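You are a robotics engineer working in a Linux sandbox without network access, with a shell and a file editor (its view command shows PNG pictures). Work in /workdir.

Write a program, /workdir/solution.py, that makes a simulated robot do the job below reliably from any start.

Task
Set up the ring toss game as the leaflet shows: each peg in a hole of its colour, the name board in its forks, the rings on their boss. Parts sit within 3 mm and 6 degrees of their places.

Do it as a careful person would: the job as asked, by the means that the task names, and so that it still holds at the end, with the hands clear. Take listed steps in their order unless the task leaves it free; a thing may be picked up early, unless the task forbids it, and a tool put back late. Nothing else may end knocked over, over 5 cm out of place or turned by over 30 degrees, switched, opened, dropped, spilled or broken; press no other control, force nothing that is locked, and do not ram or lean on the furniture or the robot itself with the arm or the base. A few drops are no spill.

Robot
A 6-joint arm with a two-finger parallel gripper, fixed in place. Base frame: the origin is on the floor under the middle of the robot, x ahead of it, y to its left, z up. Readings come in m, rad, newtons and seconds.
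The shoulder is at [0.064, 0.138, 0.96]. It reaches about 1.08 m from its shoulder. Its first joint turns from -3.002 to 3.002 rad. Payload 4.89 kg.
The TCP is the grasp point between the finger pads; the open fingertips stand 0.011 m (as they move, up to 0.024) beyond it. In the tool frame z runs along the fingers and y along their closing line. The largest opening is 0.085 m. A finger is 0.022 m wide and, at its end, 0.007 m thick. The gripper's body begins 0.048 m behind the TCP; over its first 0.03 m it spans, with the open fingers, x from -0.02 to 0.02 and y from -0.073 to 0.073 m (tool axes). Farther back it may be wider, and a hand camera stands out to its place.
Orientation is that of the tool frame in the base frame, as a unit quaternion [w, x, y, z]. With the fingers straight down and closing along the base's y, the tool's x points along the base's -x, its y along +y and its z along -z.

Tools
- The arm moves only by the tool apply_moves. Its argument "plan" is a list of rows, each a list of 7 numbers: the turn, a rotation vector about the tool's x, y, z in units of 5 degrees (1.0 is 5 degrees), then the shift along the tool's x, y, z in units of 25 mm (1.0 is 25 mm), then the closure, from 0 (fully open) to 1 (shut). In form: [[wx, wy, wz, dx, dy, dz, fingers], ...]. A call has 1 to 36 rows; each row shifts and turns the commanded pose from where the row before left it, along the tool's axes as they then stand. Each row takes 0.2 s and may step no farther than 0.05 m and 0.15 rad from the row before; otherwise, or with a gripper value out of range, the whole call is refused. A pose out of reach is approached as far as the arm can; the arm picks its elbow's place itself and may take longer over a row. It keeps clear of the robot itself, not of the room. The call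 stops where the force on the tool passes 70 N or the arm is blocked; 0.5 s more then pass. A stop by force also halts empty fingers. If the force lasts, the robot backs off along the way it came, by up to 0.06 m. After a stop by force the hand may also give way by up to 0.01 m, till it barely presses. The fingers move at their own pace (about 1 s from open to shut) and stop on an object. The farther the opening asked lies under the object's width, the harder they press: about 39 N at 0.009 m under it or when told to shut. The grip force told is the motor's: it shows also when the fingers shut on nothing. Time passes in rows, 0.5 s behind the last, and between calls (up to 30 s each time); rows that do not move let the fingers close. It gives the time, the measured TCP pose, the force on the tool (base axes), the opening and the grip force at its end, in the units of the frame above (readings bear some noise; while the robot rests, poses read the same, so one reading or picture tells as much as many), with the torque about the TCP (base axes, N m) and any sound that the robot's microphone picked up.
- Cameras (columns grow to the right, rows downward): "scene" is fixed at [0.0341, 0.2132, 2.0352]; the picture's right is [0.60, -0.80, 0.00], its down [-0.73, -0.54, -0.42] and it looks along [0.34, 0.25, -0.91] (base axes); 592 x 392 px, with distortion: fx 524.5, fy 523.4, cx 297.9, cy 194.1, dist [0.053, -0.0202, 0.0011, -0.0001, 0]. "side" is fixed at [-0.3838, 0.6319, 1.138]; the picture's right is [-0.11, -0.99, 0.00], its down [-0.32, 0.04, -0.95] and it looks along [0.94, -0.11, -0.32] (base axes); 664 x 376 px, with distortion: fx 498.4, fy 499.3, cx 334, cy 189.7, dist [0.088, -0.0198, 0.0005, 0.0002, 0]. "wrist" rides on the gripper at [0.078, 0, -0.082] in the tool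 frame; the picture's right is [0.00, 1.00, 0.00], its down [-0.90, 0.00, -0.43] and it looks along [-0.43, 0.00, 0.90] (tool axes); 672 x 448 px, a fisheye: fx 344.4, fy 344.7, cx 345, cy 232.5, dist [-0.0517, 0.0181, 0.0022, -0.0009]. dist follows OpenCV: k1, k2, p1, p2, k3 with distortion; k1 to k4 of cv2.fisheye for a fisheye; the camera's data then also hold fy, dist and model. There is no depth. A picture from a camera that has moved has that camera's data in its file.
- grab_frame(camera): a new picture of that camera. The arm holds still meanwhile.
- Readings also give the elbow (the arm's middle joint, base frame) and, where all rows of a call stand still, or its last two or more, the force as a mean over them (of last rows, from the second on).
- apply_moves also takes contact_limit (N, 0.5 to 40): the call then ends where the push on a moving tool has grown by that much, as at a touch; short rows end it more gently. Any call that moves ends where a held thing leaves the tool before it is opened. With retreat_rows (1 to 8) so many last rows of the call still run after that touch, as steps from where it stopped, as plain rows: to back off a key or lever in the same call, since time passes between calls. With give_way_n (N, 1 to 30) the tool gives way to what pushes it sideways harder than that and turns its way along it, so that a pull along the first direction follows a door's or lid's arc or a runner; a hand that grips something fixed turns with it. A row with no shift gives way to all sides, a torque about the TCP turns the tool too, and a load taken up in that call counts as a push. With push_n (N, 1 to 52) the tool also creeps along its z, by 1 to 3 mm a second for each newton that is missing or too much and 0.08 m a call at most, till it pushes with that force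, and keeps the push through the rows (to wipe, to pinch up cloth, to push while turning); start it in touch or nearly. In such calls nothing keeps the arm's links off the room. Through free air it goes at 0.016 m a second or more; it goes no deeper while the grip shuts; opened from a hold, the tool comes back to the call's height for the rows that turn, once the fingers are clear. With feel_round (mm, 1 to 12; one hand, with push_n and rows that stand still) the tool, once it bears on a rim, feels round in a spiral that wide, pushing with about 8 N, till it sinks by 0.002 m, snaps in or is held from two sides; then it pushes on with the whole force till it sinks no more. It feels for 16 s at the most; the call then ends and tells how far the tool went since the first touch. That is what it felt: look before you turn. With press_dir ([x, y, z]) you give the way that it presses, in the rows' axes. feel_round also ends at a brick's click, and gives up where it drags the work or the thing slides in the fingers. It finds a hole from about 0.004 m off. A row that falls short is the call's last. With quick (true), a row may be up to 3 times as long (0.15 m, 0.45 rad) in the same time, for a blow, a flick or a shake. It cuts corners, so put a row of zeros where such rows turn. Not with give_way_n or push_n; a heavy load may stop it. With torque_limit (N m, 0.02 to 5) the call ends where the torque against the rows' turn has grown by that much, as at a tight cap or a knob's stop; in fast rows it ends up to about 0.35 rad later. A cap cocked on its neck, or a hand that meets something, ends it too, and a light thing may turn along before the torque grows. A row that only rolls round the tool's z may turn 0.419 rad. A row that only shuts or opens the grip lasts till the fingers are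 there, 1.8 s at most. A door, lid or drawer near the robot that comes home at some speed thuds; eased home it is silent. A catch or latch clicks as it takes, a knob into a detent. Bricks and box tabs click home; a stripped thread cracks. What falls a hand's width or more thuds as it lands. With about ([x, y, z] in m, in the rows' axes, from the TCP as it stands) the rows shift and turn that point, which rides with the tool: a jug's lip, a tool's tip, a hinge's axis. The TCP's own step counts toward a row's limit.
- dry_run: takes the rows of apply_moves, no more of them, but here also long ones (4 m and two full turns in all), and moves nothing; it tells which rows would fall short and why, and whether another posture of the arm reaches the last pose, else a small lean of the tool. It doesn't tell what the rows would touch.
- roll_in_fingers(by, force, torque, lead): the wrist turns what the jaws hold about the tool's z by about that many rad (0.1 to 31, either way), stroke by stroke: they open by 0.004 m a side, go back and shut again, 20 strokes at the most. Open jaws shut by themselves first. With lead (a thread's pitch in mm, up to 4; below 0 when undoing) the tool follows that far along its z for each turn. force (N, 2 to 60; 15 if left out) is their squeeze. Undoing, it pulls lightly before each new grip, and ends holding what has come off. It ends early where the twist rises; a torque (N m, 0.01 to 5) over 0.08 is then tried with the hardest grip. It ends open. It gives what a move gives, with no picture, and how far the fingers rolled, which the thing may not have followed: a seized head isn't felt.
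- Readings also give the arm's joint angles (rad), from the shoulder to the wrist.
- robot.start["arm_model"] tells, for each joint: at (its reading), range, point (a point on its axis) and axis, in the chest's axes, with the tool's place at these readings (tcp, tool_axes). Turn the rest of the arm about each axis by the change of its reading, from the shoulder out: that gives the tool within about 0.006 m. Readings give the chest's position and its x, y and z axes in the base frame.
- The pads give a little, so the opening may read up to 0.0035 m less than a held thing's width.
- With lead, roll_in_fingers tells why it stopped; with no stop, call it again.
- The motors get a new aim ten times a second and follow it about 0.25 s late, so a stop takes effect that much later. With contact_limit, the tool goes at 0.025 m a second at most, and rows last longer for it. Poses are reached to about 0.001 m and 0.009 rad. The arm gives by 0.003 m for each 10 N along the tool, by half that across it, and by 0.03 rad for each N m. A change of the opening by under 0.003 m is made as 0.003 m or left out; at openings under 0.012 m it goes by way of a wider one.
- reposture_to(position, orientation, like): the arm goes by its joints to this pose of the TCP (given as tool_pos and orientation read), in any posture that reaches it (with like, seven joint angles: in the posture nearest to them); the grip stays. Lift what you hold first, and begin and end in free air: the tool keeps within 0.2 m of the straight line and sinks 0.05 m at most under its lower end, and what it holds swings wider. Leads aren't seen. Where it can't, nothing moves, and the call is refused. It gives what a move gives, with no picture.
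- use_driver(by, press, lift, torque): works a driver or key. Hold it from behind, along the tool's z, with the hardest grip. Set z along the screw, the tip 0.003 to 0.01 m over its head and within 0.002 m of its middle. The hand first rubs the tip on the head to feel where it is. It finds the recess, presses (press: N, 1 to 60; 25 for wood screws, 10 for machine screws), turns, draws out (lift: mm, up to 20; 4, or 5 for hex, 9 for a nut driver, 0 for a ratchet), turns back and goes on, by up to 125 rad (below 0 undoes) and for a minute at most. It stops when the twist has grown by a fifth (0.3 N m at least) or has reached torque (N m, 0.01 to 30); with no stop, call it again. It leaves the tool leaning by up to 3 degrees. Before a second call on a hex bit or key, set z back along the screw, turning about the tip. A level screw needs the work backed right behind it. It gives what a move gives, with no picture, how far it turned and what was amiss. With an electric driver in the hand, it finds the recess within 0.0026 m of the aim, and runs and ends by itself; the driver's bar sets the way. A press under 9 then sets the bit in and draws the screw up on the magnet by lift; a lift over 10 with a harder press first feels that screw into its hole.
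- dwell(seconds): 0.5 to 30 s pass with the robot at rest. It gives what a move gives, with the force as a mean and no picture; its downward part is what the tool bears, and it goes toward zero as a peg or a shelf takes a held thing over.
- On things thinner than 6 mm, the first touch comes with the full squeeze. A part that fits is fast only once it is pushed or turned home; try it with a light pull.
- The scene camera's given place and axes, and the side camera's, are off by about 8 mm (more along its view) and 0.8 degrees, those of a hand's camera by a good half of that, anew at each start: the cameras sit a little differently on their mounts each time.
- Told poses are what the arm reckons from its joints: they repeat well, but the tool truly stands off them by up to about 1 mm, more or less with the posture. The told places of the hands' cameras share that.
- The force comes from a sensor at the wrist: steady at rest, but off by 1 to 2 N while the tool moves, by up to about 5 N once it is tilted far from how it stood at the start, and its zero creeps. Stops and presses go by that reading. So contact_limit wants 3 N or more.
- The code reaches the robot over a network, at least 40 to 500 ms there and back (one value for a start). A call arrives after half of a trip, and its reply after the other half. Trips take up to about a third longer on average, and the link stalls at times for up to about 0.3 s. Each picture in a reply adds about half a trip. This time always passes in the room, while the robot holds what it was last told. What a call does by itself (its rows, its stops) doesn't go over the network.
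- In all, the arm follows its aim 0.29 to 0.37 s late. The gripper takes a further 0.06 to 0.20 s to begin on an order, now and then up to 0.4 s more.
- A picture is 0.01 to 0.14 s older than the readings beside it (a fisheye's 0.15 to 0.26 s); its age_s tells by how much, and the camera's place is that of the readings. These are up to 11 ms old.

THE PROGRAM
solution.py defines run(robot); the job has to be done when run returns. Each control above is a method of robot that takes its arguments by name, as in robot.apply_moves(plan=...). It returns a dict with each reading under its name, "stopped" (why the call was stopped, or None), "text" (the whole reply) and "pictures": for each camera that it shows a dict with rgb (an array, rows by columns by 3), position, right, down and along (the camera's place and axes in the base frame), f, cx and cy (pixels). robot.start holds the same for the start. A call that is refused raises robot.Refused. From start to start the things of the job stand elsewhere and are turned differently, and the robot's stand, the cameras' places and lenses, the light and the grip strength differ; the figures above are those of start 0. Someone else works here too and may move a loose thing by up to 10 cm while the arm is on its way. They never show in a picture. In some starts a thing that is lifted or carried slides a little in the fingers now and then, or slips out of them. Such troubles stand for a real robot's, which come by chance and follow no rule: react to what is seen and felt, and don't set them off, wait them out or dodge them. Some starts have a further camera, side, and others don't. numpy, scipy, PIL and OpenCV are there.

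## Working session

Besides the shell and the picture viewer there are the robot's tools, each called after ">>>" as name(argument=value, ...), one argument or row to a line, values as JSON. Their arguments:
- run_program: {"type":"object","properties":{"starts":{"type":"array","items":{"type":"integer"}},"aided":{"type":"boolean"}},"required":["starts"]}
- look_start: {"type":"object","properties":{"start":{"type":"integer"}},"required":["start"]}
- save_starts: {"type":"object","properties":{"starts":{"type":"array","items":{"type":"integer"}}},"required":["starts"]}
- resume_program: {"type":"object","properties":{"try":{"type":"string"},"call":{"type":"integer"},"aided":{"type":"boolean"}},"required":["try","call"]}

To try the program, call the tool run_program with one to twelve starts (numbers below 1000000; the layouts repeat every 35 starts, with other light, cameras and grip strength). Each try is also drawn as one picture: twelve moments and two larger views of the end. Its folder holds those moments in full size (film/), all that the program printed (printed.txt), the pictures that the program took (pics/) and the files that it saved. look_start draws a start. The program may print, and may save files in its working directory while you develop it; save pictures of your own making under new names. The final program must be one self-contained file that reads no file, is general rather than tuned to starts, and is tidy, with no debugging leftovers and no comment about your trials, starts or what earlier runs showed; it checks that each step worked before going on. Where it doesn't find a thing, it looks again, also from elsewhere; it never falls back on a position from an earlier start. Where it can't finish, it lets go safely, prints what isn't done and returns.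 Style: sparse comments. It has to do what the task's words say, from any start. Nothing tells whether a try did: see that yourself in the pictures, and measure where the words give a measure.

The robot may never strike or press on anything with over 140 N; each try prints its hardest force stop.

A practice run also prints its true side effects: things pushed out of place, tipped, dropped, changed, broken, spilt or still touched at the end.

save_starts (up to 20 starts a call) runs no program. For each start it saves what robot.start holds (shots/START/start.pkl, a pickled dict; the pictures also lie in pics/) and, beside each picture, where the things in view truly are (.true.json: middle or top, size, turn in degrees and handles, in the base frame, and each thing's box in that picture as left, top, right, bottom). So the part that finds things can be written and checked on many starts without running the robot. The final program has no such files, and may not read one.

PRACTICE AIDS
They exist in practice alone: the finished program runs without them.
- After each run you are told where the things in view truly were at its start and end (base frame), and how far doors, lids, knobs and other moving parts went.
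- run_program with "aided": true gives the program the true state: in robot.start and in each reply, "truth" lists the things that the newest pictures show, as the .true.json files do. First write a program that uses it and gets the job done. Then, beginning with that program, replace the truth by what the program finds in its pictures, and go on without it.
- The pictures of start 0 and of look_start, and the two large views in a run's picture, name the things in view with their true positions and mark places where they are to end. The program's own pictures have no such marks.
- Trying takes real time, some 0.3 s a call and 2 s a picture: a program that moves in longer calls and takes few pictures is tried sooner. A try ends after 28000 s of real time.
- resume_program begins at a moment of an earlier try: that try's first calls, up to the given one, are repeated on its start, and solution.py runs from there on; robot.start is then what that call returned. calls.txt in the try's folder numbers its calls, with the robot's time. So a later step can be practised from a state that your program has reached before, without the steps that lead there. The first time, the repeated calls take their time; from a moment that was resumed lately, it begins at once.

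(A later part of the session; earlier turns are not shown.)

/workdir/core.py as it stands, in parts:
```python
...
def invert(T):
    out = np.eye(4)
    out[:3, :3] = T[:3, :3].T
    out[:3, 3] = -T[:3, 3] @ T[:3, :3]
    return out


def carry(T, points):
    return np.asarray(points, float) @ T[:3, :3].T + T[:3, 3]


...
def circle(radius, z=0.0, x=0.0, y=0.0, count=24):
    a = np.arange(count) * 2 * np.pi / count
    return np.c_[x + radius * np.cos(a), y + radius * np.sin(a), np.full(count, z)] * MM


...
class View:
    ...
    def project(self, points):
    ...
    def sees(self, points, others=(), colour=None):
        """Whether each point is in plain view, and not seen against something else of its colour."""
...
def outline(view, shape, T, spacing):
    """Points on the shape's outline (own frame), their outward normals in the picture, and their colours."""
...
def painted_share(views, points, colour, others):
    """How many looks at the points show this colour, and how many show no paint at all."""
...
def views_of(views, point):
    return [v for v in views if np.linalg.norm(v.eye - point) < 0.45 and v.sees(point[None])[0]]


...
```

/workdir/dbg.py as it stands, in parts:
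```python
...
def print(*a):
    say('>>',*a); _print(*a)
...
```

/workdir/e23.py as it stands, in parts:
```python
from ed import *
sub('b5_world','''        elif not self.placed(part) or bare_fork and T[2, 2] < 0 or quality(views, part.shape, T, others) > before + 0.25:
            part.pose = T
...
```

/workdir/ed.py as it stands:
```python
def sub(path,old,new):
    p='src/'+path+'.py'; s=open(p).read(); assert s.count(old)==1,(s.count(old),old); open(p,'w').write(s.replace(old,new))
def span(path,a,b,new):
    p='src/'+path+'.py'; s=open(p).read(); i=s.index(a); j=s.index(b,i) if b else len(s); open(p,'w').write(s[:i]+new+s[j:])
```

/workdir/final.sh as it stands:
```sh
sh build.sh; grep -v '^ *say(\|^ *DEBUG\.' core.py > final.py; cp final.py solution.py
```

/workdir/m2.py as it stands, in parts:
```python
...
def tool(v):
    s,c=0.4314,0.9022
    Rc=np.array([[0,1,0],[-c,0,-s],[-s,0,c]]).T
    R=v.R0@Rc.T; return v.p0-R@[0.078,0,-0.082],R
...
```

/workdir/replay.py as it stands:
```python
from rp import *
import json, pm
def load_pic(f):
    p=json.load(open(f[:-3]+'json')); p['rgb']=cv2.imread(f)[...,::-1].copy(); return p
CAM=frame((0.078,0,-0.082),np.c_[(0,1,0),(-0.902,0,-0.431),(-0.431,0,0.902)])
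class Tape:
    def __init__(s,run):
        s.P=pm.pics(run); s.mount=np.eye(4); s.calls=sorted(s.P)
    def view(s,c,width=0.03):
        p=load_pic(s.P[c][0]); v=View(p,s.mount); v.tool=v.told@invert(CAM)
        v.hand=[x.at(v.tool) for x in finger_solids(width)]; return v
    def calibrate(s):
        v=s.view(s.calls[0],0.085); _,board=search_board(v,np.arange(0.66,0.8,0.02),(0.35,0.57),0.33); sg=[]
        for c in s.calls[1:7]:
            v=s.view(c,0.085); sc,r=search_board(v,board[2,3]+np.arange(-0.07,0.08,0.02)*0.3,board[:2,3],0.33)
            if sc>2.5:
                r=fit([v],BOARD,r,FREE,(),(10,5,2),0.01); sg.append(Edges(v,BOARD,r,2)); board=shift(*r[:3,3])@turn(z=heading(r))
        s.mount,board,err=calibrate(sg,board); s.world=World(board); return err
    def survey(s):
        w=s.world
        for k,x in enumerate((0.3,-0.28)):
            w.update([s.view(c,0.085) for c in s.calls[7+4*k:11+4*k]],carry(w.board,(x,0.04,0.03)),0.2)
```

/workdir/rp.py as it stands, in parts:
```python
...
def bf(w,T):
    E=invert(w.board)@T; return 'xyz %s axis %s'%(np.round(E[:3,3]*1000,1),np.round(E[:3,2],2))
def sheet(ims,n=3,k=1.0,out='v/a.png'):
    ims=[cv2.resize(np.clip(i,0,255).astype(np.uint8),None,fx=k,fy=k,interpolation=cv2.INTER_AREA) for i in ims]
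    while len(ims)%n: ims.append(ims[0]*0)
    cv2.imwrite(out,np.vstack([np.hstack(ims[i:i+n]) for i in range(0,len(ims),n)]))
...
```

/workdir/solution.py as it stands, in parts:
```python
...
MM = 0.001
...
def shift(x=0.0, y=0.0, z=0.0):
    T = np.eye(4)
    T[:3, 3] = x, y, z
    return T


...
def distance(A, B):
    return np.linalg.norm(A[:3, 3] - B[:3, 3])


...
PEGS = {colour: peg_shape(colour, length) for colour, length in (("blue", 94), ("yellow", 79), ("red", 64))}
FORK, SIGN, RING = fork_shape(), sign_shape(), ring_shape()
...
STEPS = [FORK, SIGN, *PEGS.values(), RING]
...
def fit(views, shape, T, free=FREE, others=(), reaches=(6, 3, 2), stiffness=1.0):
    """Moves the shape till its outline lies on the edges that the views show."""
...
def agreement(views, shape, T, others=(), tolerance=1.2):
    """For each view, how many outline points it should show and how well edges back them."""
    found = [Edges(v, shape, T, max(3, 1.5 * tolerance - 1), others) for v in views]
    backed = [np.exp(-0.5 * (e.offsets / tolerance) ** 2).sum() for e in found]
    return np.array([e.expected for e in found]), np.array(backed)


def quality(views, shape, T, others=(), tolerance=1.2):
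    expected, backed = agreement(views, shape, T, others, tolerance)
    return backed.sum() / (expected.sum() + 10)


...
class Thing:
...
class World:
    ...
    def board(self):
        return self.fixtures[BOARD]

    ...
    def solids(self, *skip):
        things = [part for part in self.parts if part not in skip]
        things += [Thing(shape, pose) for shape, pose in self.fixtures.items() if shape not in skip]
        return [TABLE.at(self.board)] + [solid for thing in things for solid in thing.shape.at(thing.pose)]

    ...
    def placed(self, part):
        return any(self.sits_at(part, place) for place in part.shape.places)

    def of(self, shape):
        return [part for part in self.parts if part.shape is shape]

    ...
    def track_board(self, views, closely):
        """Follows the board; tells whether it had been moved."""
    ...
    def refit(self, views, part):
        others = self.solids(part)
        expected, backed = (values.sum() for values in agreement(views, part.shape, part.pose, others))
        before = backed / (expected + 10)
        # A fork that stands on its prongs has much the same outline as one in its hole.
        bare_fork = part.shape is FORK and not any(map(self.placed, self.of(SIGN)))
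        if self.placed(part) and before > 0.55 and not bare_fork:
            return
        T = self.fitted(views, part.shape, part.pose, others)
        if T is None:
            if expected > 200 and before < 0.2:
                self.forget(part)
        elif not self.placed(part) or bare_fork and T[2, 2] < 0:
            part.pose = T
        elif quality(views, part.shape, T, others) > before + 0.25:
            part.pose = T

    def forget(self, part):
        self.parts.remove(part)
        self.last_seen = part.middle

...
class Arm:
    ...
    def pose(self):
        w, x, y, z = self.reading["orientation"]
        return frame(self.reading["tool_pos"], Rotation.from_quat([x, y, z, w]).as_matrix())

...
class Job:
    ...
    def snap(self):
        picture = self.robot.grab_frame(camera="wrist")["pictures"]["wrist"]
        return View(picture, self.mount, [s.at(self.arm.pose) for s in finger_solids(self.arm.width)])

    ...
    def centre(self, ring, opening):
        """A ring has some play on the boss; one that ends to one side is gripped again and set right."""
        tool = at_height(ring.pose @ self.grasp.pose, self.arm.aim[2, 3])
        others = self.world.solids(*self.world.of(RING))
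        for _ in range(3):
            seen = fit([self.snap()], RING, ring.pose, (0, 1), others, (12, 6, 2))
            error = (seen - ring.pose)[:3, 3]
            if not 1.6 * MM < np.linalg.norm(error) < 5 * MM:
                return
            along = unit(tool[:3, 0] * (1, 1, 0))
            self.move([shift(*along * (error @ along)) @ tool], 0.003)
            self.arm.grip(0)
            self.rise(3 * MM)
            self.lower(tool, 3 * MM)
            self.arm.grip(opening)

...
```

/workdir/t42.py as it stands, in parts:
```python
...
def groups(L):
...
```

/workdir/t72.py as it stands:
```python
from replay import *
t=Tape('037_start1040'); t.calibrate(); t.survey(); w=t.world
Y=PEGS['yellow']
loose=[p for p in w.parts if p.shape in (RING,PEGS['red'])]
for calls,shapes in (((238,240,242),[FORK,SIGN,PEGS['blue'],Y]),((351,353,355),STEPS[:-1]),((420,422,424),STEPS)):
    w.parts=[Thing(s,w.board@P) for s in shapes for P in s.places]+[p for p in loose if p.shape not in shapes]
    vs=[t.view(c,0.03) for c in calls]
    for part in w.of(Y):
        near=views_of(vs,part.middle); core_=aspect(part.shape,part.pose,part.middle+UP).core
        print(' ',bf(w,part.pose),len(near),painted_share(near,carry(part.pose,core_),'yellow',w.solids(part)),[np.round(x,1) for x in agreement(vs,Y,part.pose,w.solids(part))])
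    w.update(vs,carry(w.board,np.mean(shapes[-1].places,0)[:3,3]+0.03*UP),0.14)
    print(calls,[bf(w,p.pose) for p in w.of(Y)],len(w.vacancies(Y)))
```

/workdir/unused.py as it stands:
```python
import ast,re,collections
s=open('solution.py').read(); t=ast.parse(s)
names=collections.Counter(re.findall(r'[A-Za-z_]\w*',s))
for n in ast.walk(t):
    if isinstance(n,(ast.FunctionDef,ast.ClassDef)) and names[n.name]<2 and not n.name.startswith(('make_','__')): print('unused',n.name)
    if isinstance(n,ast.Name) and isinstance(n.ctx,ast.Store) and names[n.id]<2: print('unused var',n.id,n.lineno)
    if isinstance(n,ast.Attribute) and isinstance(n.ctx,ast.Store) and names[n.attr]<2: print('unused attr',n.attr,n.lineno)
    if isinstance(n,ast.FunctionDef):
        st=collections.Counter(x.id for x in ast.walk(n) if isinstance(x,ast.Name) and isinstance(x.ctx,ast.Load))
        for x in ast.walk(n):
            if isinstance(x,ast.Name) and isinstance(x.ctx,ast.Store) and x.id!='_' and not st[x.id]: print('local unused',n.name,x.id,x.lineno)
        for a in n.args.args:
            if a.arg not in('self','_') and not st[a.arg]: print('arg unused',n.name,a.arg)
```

```bash
cd /workdir && export OMP_NUM_THREADS=1 && cp solution.py good_042.py && python - <<'E'
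from ed import *
sub('b5_world','''            if expected > 200 and before < 0.2:
                self.forget(part)
''','''            set_peg = part.shape in PEGS.values() and self.placed(part)
            if expected > 200 and before < 0.2 or set_peg and expected > 20 and before < 0.1:
                self.forget(part)
''')
sub('e_job','''            seen = fit([self.snap()], RING, ring.pose, (0, 1), others, (12, 6, 2))
            error = (seen - ring.pose)[:3, 3]
''','''            views = [self.snap()]
            fits = [fit(views, RING, shift(*offset) @ ring.pose, (0, 1), others)
                    for offset in itertools.product((0, -2 * MM, 2 * MM), repeat=2)]
            error = (max(fits, key=lambda T: quality(views, RING, T, others)) - ring.pose)[:3, 3]
''')
E
sh final.sh; python t72.py | grep '^('
cat > t76.py <<'E'
from replay import *
import glob,os
for run in sorted(os.path.basename(d) for p in sys.argv[1:] for d in glob.glob('runs/'+p)):
    t=Tape(run); t.calibrate(); w=t.world
    vs=[t.view(c,0.085) for c in t.calls[-7:]]
    w.parts=[Thing(s,w.board@P) for s in STEPS for P in s.places]
    w.track_board(vs[-4:],True); w.track_board(vs,True)
    oth=w.solids(*w.of(RING)); res=[]
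    for c in t.calls[-45:]:
        v=t.view(c,0.069)
        for i,ring in enumerate(w.of(RING)):
            d=v.tool[:3,3]-ring.pose[:3,3]
            if np.hypot(*d[:2])<0.012 and 0.006<d[2]<0.0185:
                old=fit([v],RING,ring.pose,(0,1),oth,(12,6,2))
                fits=[fit([v],RING,shift(*o)@ring.pose,(0,1),oth) for o in itertools.product((0,-2*MM,2*MM),repeat=2)]
                new=max(fits,key=lambda T:quality([v],RING,T,oth))
                res.append('r%d %.1f/%.1f'%(i,distance(old,ring.pose)*1000,distance(new,ring.pose)*1000))
    print(run,' | '.join(res),flush=True)
E
cat > t77.py <<'E'
from replay import *
import glob,os
B=PEGS['blue']; n=0
for run in sorted(os.path.basename(d) for p in sys.argv[1:] for d in glob.glob('runs/'+p)):
    t=Tape(run); t.calibrate(); w=t.world
    calls=t.calls[15:]; groups=[[calls[0]]]
    for a,b in zip(calls,calls[1:]):
        if b-a<=3: groups[-1].append(b)
        else: groups.append([b])
    w.track_board([t.view(c,0.085) for c in t.calls[-4:]],True)
    w.parts=[Thing(s,w.board@P) for s in STEPS[:-1] for P in s.places]
    for g in [g for g in groups if len(g)>1][-6:]:
        if g[0]<t.calls[-1]-110: continue
        vs=[t.view(c,0.085) for c in g[-4:]]
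        for part in w.parts[3:]:
            e,b=(x.sum() for x in agreement(vs,part.shape,part.pose,w.solids(part)))
            n+=e>20
            if e>20 and b/(e+10)<0.2: print(run,g,part.shape.name,bf(w,part.pose),e,round(b,1),[round(np.linalg.norm(v.eye-part.middle),2) for v in vs],flush=True)
print(n,'checks')
E
(timeout 560 python t76.py '042_*' '037_start103*' > o1.txt & timeout 560 python t77.py '042_*' '028_*' > o2.txt; wait); cat o1.txt o2.txt
```

```text
(238, 240, 242) ['xyz [-110.   62.   10.] axis [0. 0. 1.]', 'xyz [ 40. -82.  10.] axis [0. 0. 1.]'] 1
(351, 353, 355) ['xyz [-110.   62.   10.] axis [0. 0. 1.]', 'xyz [ 40. -82.  10.] axis [0. 0. 1.]'] 1
(420, 422, 424) ['xyz [-110.   62.   10.] axis [0. 0. 1.]', 'xyz [-35. -10.  10.] axis [0. 0. 1.]', 'xyz [ 40. -82.  10.] axis [0. 0. 1.]'] 0
037_start1036 r1 12.0/12.0 | r2 9.8/10.7
037_start1037 r1 8.6/9.4 | r1 0.6/1.3 | r2 6.4/10.3
037_start1038 r1 1.8/5.3 | r1 0.8/0.8 | r2 4.0/11.5
037_start1039 r0 0.5/0.6 | r1 1.6/5.0 | r1 1.2/4.4 | r2 0.5/0.5
042_start1047 r1 2.5/2.6 | r1 2.3/2.4 | r2 2.8/3.6 | r2 3.5/3.8 | r2 1.8/0.5
042_start1048 r1 9.0/8.6 | r1 1.5/1.9 | r2 6.0/9.5 | r2 0.2/0.1
042_start1050 r1 1.7/2.7 | r1 1.8/1.8
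042_start1051 r1 5.7/5.1 | r1 0.7/0.7 | r2 3.0/2.4 | r2 0.9/0.9
042_start1052 r0 0.4/0.4 | r2 2.8/3.2 | r2 3.2/3.3
042_start1053 r1 8.1/8.2 | r1 1.7/1.7 | r2 6.6/5.5
042_start1054 r1 10.4/10.2 | r2 10.5/10.4
042_start1055 r1 1.5/7.3 | r2 5.1/5.1
042_start1056 r1 8.5/9.6 | r1 0.6/0.6 | r2 11.0/11.6
042_start1057 r1 2.5/2.4 | r1 1.2/1.2 | r2 3.1/3.6
042_start1080 r1 9.7/10.6 | r1 0.7/0.9 | r2 7.7/10.6 | r2 0.8/0.9
042_start1081 r1 1.6/7.3 | r1 0.2/0.4 | r2 0.5/11.0
028_start1025 [333, 335] red peg xyz [40. 62. 10.] axis [0. 0. 1.] 21 3.9 [np.float64(0.28), np.float64(0.29)]
028_start1028 [307, 309, 311, 313, 315, 318, 321, 324] red peg xyz [-110.  -10.   10.] axis [0. 0. 1.] 49 0.0 [np.float64(0.27), np.float64(0.24), np.float64(0.25), np.float64(0.18)]
028_start1028 [307, 309, 311, 313, 315, 318, 321, 324] red peg xyz [-35. -82.  10.] axis [0. 0. 1.] 71 7.1 [np.float64(0.32), np.float64(0.3), np.float64(0.31), np.float64(0.22)]
028_start1029 [310, 312, 314, 316, 318, 321, 324, 327] red peg xyz [-110.  -10.   10.] axis [0. 0. 1.] 58 0.0 [np.float64(0.31), np.float64(0.29), np.float64(0.29), np.float64(0.18)]
028_start1031 [322, 324] red peg xyz [-110.  -10.   10.] axis [0. 0. 1.] 30 0.0 [np.float64(0.13), np.float64(0.16)]
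028_start1032 [350, 352] blue peg xyz [ 40. -10.  10.] axis [0. 0. 1.] 32 5.0 [np.float64(0.19), np.float64(0.22)]
028_start1032 [359, 361, 363, 366] blue peg xyz [ 40. -10.  10.] axis [0. 0. 1.] 38 9.3 [np.float64(0.37), np.float64(0.35), np.float64(0.29), np.float64(0.25)]
028_start1032 [404, 406] blue peg xyz [ 40. -10.  10.] axis [0. 0. 1.] 37 6.0 [np.float64(0.24), np.float64(0.23)]
028_start1033 [307, 310] blue peg xyz [ 40. -10.  10.] axis [0. 0. 1.] 42 9.8 [np.float64(0.35), np.float64(0.29)]
028_start1033 [307, 310] yellow peg xyz [-110.   62.   10.] axis [0. 0. 1.] 108 12.4 [np.float64(0.26), np.float64(0.18)]
028_start1033 [307, 310] red peg xyz [40. 62. 10.] axis [0. 0. 1.] 35 5.7 [np.float64(0.38), np.float64(0.3)]
028_start1033 [307, 310] red peg xyz [-110.  -10.   10.] axis [0. 0. 1.] 92 0.0 [np.float64(0.23), np.float64(0.15)]
028_start1033 [321, 323, 325, 327, 329, 332, 335] blue peg xyz [-35.  62.  10.] axis [0. 0. 1.] 40 0.0 [np.float64(0.39), np.float64(0.25), np.float64(0.31), np.float64(0.27)]
028_start1034 [359, 362] blue peg xyz [ 40. -10.  10.] axis [0. 0. 1.] 42 9.0 [np.float64(0.36), np.float64(0.28)]
028_start1034 [359, 362] red peg xyz [-110.  -10.   10.] axis [0. 0. 1.] 91 0.0 [np.float64(0.24), np.float64(0.15)]
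042_start1048 [365, 367, 369, 371, 373, 376, 379] blue peg xyz [ 40. -10.  10.] axis [0. 0. 1.] 57 8.1 [np.float64(0.28), np.float64(0.18), np.float64(0.22), np.float64(0.16)]
042_start1048 [365, 367, 369, 371, 373, 376, 379] yellow peg xyz [ 40. -82.  10.] axis [0. 0. 1.] 41 4.0 [np.float64(0.27), np.float64(0.21), np.float64(0.22), np.float64(0.15)]
042_start1048 [383, 385] blue peg xyz [ 40. -10.  10.] axis [0. 0. 1.] 34 7.1 [np.float64(0.17), np.float64(0.22)]
042_start1048 [393, 395, 397, 400, 403, 405] blue peg xyz [ 40. -10.  10.] axis [0. 0. 1.] 35 6.1 [np.float64(0.26), np.float64(0.22), np.float64(0.23), np.float64(0.22)]
042_start1053 [366, 368, 370, 372, 374, 377, 380, 382] red peg xyz [40. 62. 10.] axis [0. 0. 1.] 60 0.0 [np.float64(0.38), np.float64(0.34), np.float64(0.35), np.float64(0.14)]
042_start1053 [389, 391, 393, 395, 397, 400, 403] blue peg xyz [ 40. -10.  10.] axis [0. 0. 1.] 46 0.0 [np.float64(0.32), np.float64(0.21), np.float64(0.23), np.float64(0.17)]
042_start1056 [306, 309] red peg xyz [-35. -82.  10.] axis [0. 0. 1.] 63 0.0 [np.float64(0.29), np.float64(0.14)]
042_start1057 [310, 312, 314, 316, 318, 321, 324, 326] yellow peg xyz [-110.   62.   10.] axis [0. 0. 1.] 165 27.1 [np.float64(0.34), np.float64(0.32), np.float64(0.32), np.float64(0.25)]
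042_start1057 [310, 312, 314, 316, 318, 321, 324, 326] yellow peg xyz [ 40. -82.  10.] axis [0. 0. 1.] 72 14.2 [np.float64(0.48), np.float64(0.47), np.float64(0.47), np.float64(0.21)]
042_start1057 [310, 312, 314, 316, 318, 321, 324, 326] red peg xyz [40. 62. 10.] axis [0. 0. 1.] 51 0.0 [np.float64(0.48), np.float64(0.47), np.float64(0.47), np.float64(0.17)]
042_start1057 [334, 336, 338, 341, 343, 346, 349] yellow peg xyz [ 40. -82.  10.] axis [0. 0. 1.] 21 0.0 [np.float64(0.32), np.float64(0.2), np.float64(0.22), np.float64(0.15)]
042_start1080 [350, 352] blue peg xyz [-35.  62.  10.] axis [0. 0. 1.] 33 0.9 [np.float64(0.3), np.float64(0.25)]
042_start1080 [350, 352] yellow peg xyz [-35. -10.  10.] axis [0. 0. 1.] 43 7.7 [np.float64(0.28), np.float64(0.2)]
042_start1080 [350, 352] red peg xyz [-110.  -10.   10.] axis [0. 0. 1.] 30 4.9 [np.float64(0.22), np.float64(0.23)]
042_start1080 [350, 352] red peg xyz [-35. -82.  10.] axis [0. 0. 1.] 22 0.0 [np.float64(0.28), np.float64(0.17)]
042_start1081 [315, 317] blue peg xyz [-35.  62.  10.] axis [0. 0. 1.] 78 0.0 [np.float64(0.26), np.float64(0.26)]
042_start1081 [315, 317] yellow peg xyz [-110.   62.   10.] axis [0. 0. 1.] 100 0.0 [np.float64(0.28), np.float64(0.28)]
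042_start1081 [315, 317] yellow peg xyz [-35. -10.  10.] axis [0. 0. 1.] 107 0.8 [np.float64(0.2), np.float64(0.19)]
042_start1081 [315, 317] red peg xyz [-110.  -10.   10.] axis [0. 0. 1.] 96 12.1 [np.float64(0.22), np.float64(0.22)]
042_start1081 [315, 317] red peg xyz [-35. -82.  10.] axis [0. 0. 1.] 148 16.9 [np.float64(0.13), np.float64(0.13)]
563 checks
```

```bash
cd /workdir && export OMP_NUM_THREADS=1 && cat > t76.py <<'E'
from replay import *
C={1047:[(0,328),(1,349),(1,356),(2,376)],1048:[(0,389),(1,409),(2,430)],1050:[(0,361),(1,396),(2,416)],1051:[(0,363),(1,383),(2,403)],
1052:[(0,428),(1,449),(1,456),(2,477)],1053:[(0,413),(1,433),(2,453),(2,460)],1054:[(0,363),(1,398),(2,418)],1055:[(0,327),(1,348),(2,368)],
1056:[(0,341),(1,361),(2,381)],1057:[(0,359),(1,379),(2,399)],1080:[(0,383),(1,404),(2,424)],1081:[(0,345),(1,366),(2,386)]}
for s,L in C.items():
    t=Tape('042_start%d'%s); t.calibrate(); w=t.world
    vs=[t.view(c,0.085) for c in t.calls[-7:]]
    w.parts=[Thing(s,w.board@P) for s in STEPS for P in s.places]
    w.track_board(vs[-4:],True); w.track_board(vs,True)
    oth=w.solids(*w.of(RING)); res=[]
    for i,c in L:
        v=t.view(c,0.069); ring=w.of(RING)[i]
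        old=fit([v],RING,ring.pose,(0,1),oth,(12,6,2))
        fits=[fit([v],RING,shift(*o)@ring.pose,(0,1),oth) for o in itertools.product((0,-2*MM,2*MM),repeat=2)]
        new=max(fits,key=lambda T:quality([v],RING,T,oth))
        res.append('r%d %.1f/%.1f'%(i,distance(old,ring.pose)*1000,distance(new,ring.pose)*1000))
    print(s,' | '.join(res),flush=True)
E
cat > t78.py <<'E'
from replay import *
ims=[]
for run,calls,col,xy in (('042_start1053',(395,397,400,403),'blue',(40,-10)),('042_start1048',(371,373,376,379),'yellow',(40,-82)),('028_start1033',(327,329,332,335),'blue',(-35,62))):
    t=Tape(run); t.calibrate(); w=t.world
    w.track_board([t.view(c,0.085) for c in t.calls[-4:]],True)
    w.parts=[Thing(s,w.board@P) for s in STEPS[:-1] for P in s.places]
    part=min(w.of(PEGS[col]),key=lambda p:np.linalg.norm((invert(w.board)@p.pose)[:2,3]*1000-xy))
    for c in calls:
        v=t.view(c,0.085); im=np.ascontiguousarray(v.rgb[...,::-1]).astype(np.uint8)
        pts,_,_=outline(v,part.shape,part.pose,3.0); P=carry(part.pose,pts); seen=v.sees(P,w.solids(part),col)
        for p in v.project(P[seen]): cv2.circle(im,tuple(np.rint(p).astype(int)),1,(255,0,255),-1)
        print(run,c,agreement([v],part.shape,part.pose,w.solids(part)),painted_share(views_of([v],part.middle),carry(part.pose,part.shape.core),col,w.solids(part)))
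        ims.append(im)
sheet(ims,4,0.75)
E
(python t76.py > o1.txt & python t78.py > o2.txt; wait); cat o1.txt o2.txt
```

```text
1047 r0 0.9/0.9 | r1 2.3/2.4 | r1 1.5/1.6 | r2 1.8/0.5
1048 r0 1.0/1.0 | r1 1.5/1.9 | r2 0.2/0.1
1050 r0 0.3/0.3 | r1 1.8/1.8 | r2 0.6/0.6
1051 r0 1.1/1.1 | r1 0.7/0.7 | r2 0.9/0.9
1052 r0 0.4/0.4 | r1 2.7/3.1 | r1 1.4/1.4 | r2 0.4/0.4
1053 r0 1.9/1.9 | r1 1.7/1.7 | r2 2.5/2.6 | r2 1.2/1.2
1054 r0 0.7/0.7 | r1 0.1/0.1 | r2 1.5/1.4
1055 r0 0.7/0.7 | r1 1.4/1.5 | r2 1.0/1.0
1056 r0 0.3/0.3 | r1 0.6/0.6 | r2 0.4/0.4
1057 r0 0.5/0.5 | r1 1.2/1.2 | r2 0.4/0.5
1080 r0 0.1/0.2 | r1 0.7/0.9 | r2 0.8/0.9
1081 r0 0.7/0.7 | r1 0.2/0.4 | r2 0.2/2.6
042_start1053 395 (array([46]), array([0.])) (np.float32(0.0), np.float32(4.0))
042_start1053 397 (array([0]), array([0.])) (0.0, 0.0)
042_start1053 400 (array([0]), array([0.])) (0.0, 0.0)
042_start1053 403 (array([0]), array([0.])) (0.0, 0.0)
042_start1048 371 (array([41]), array([3.95639035])) (np.float32(4.0), np.float32(0.0))
042_start1048 373 (array([0]), array([0.])) (0.0, 0.0)
042_start1048 376 (array([0]), array([0.])) (0.0, 0.0)
042_start1048 379 (array([0]), array([0.])) (0.0, 0.0)
028_start1033 327 (array([40]), array([0.])) (np.float32(0.0), np.float32(4.0))
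028_start1033 329 (array([0]), array([0.])) (0.0, 0.0)
028_start1033 332 (array([0]), array([0.])) (0.0, 0.0)
028_start1033 335 (array([0]), array([0.])) (0.0, 0.0)
```

View /workdir/v/a.png

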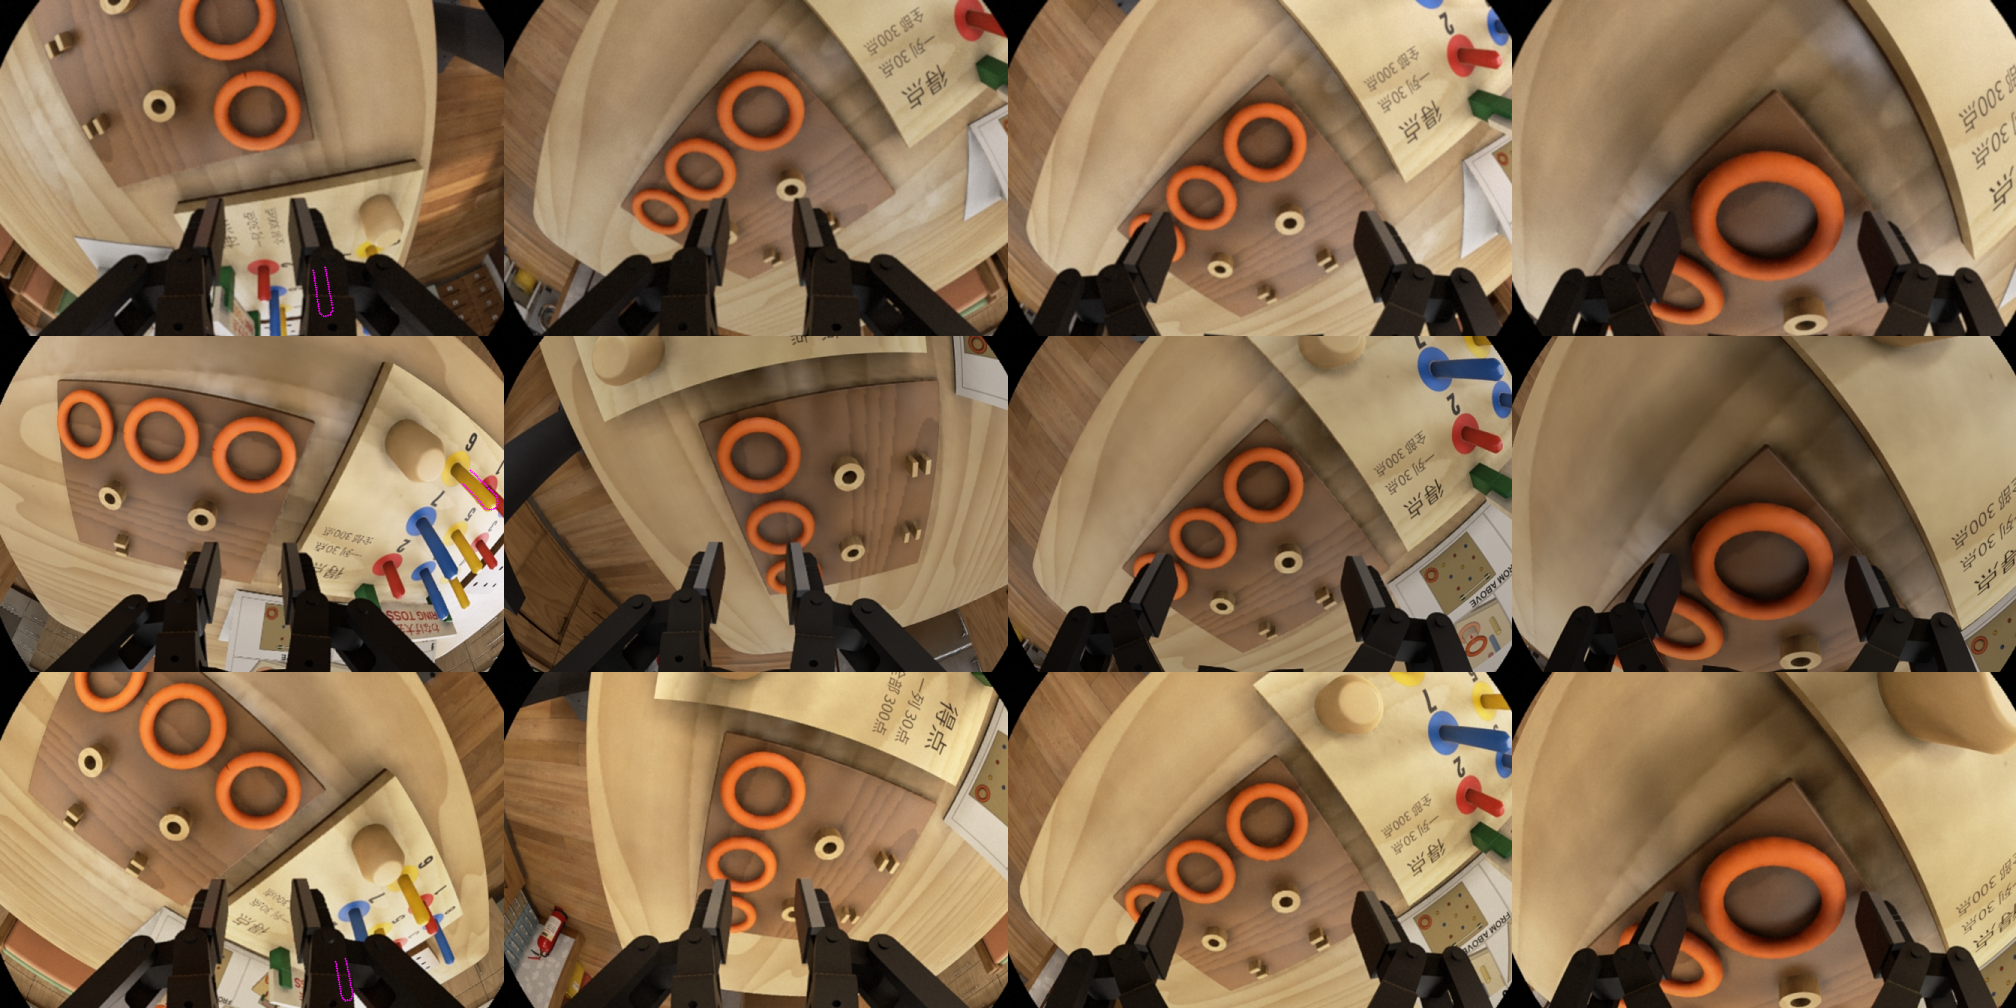

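```bash
cd /workdir && export OMP_NUM_THREADS=1 && python - <<'E'
from ed import *
sub('b5_world','''            set_peg = part.shape in PEGS.values() and self.placed(part)
            if expected > 200 and before < 0.2 or set_peg and expected > 20 and before < 0.1:
''','''            peg_in_sight = part.shape in PEGS.values() and len(views_of(views, part.middle)) > 1 and expected > 20
            if expected > 200 and before < 0.2 or peg_in_sight and self.placed(part) and before < 0.1:
''')
E
sh final.sh; python t72.py | grep '^('; python unused.py; awk 'length>120' solution.py | wc -l; grep -n "say(\|DEBUG\|truth\|open(\|pickle" solution.py; diff good_042.py solution.py
```

```text
(238, 240, 242) ['xyz [-110.   62.   10.] axis [0. 0. 1.]', 'xyz [ 40. -82.  10.] axis [0. 0. 1.]'] 1
(351, 353, 355) ['xyz [-110.   62.   10.] axis [0. 0. 1.]', 'xyz [ 40. -82.  10.] axis [0. 0. 1.]'] 1
(420, 422, 424) ['xyz [-110.   62.   10.] axis [0. 0. 1.]', 'xyz [-35. -10.  10.] axis [0. 0. 1.]', 'xyz [ 40. -82.  10.] axis [0. 0. 1.]'] 0
0
1044c1044,1045
<             if expected > 200 and before < 0.2:
---
>             peg_in_sight = part.shape in PEGS.values() and len(views_of(views, part.middle)) > 1 and expected > 20
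>             if expected > 200 and before < 0.2 or peg_in_sight and self.placed(part) and before < 0.1:
1763,1764c1764,1767
<             seen = fit([self.snap()], RING, ring.pose, (0, 1), others, (12, 6, 2))
<             error = (seen - ring.pose)[:3, 3]
---
>             views = [self.snap()]
>             fits = [fit(views, RING, shift(*offset) @ ring.pose, (0, 1), others)
>                     for offset in itertools.product((0, -2 * MM, 2 * MM), repeat=2)]
>             error = (max(fits, key=lambda T: quality(views, RING, T, others)) - ring.pose)[:3, 3]
```

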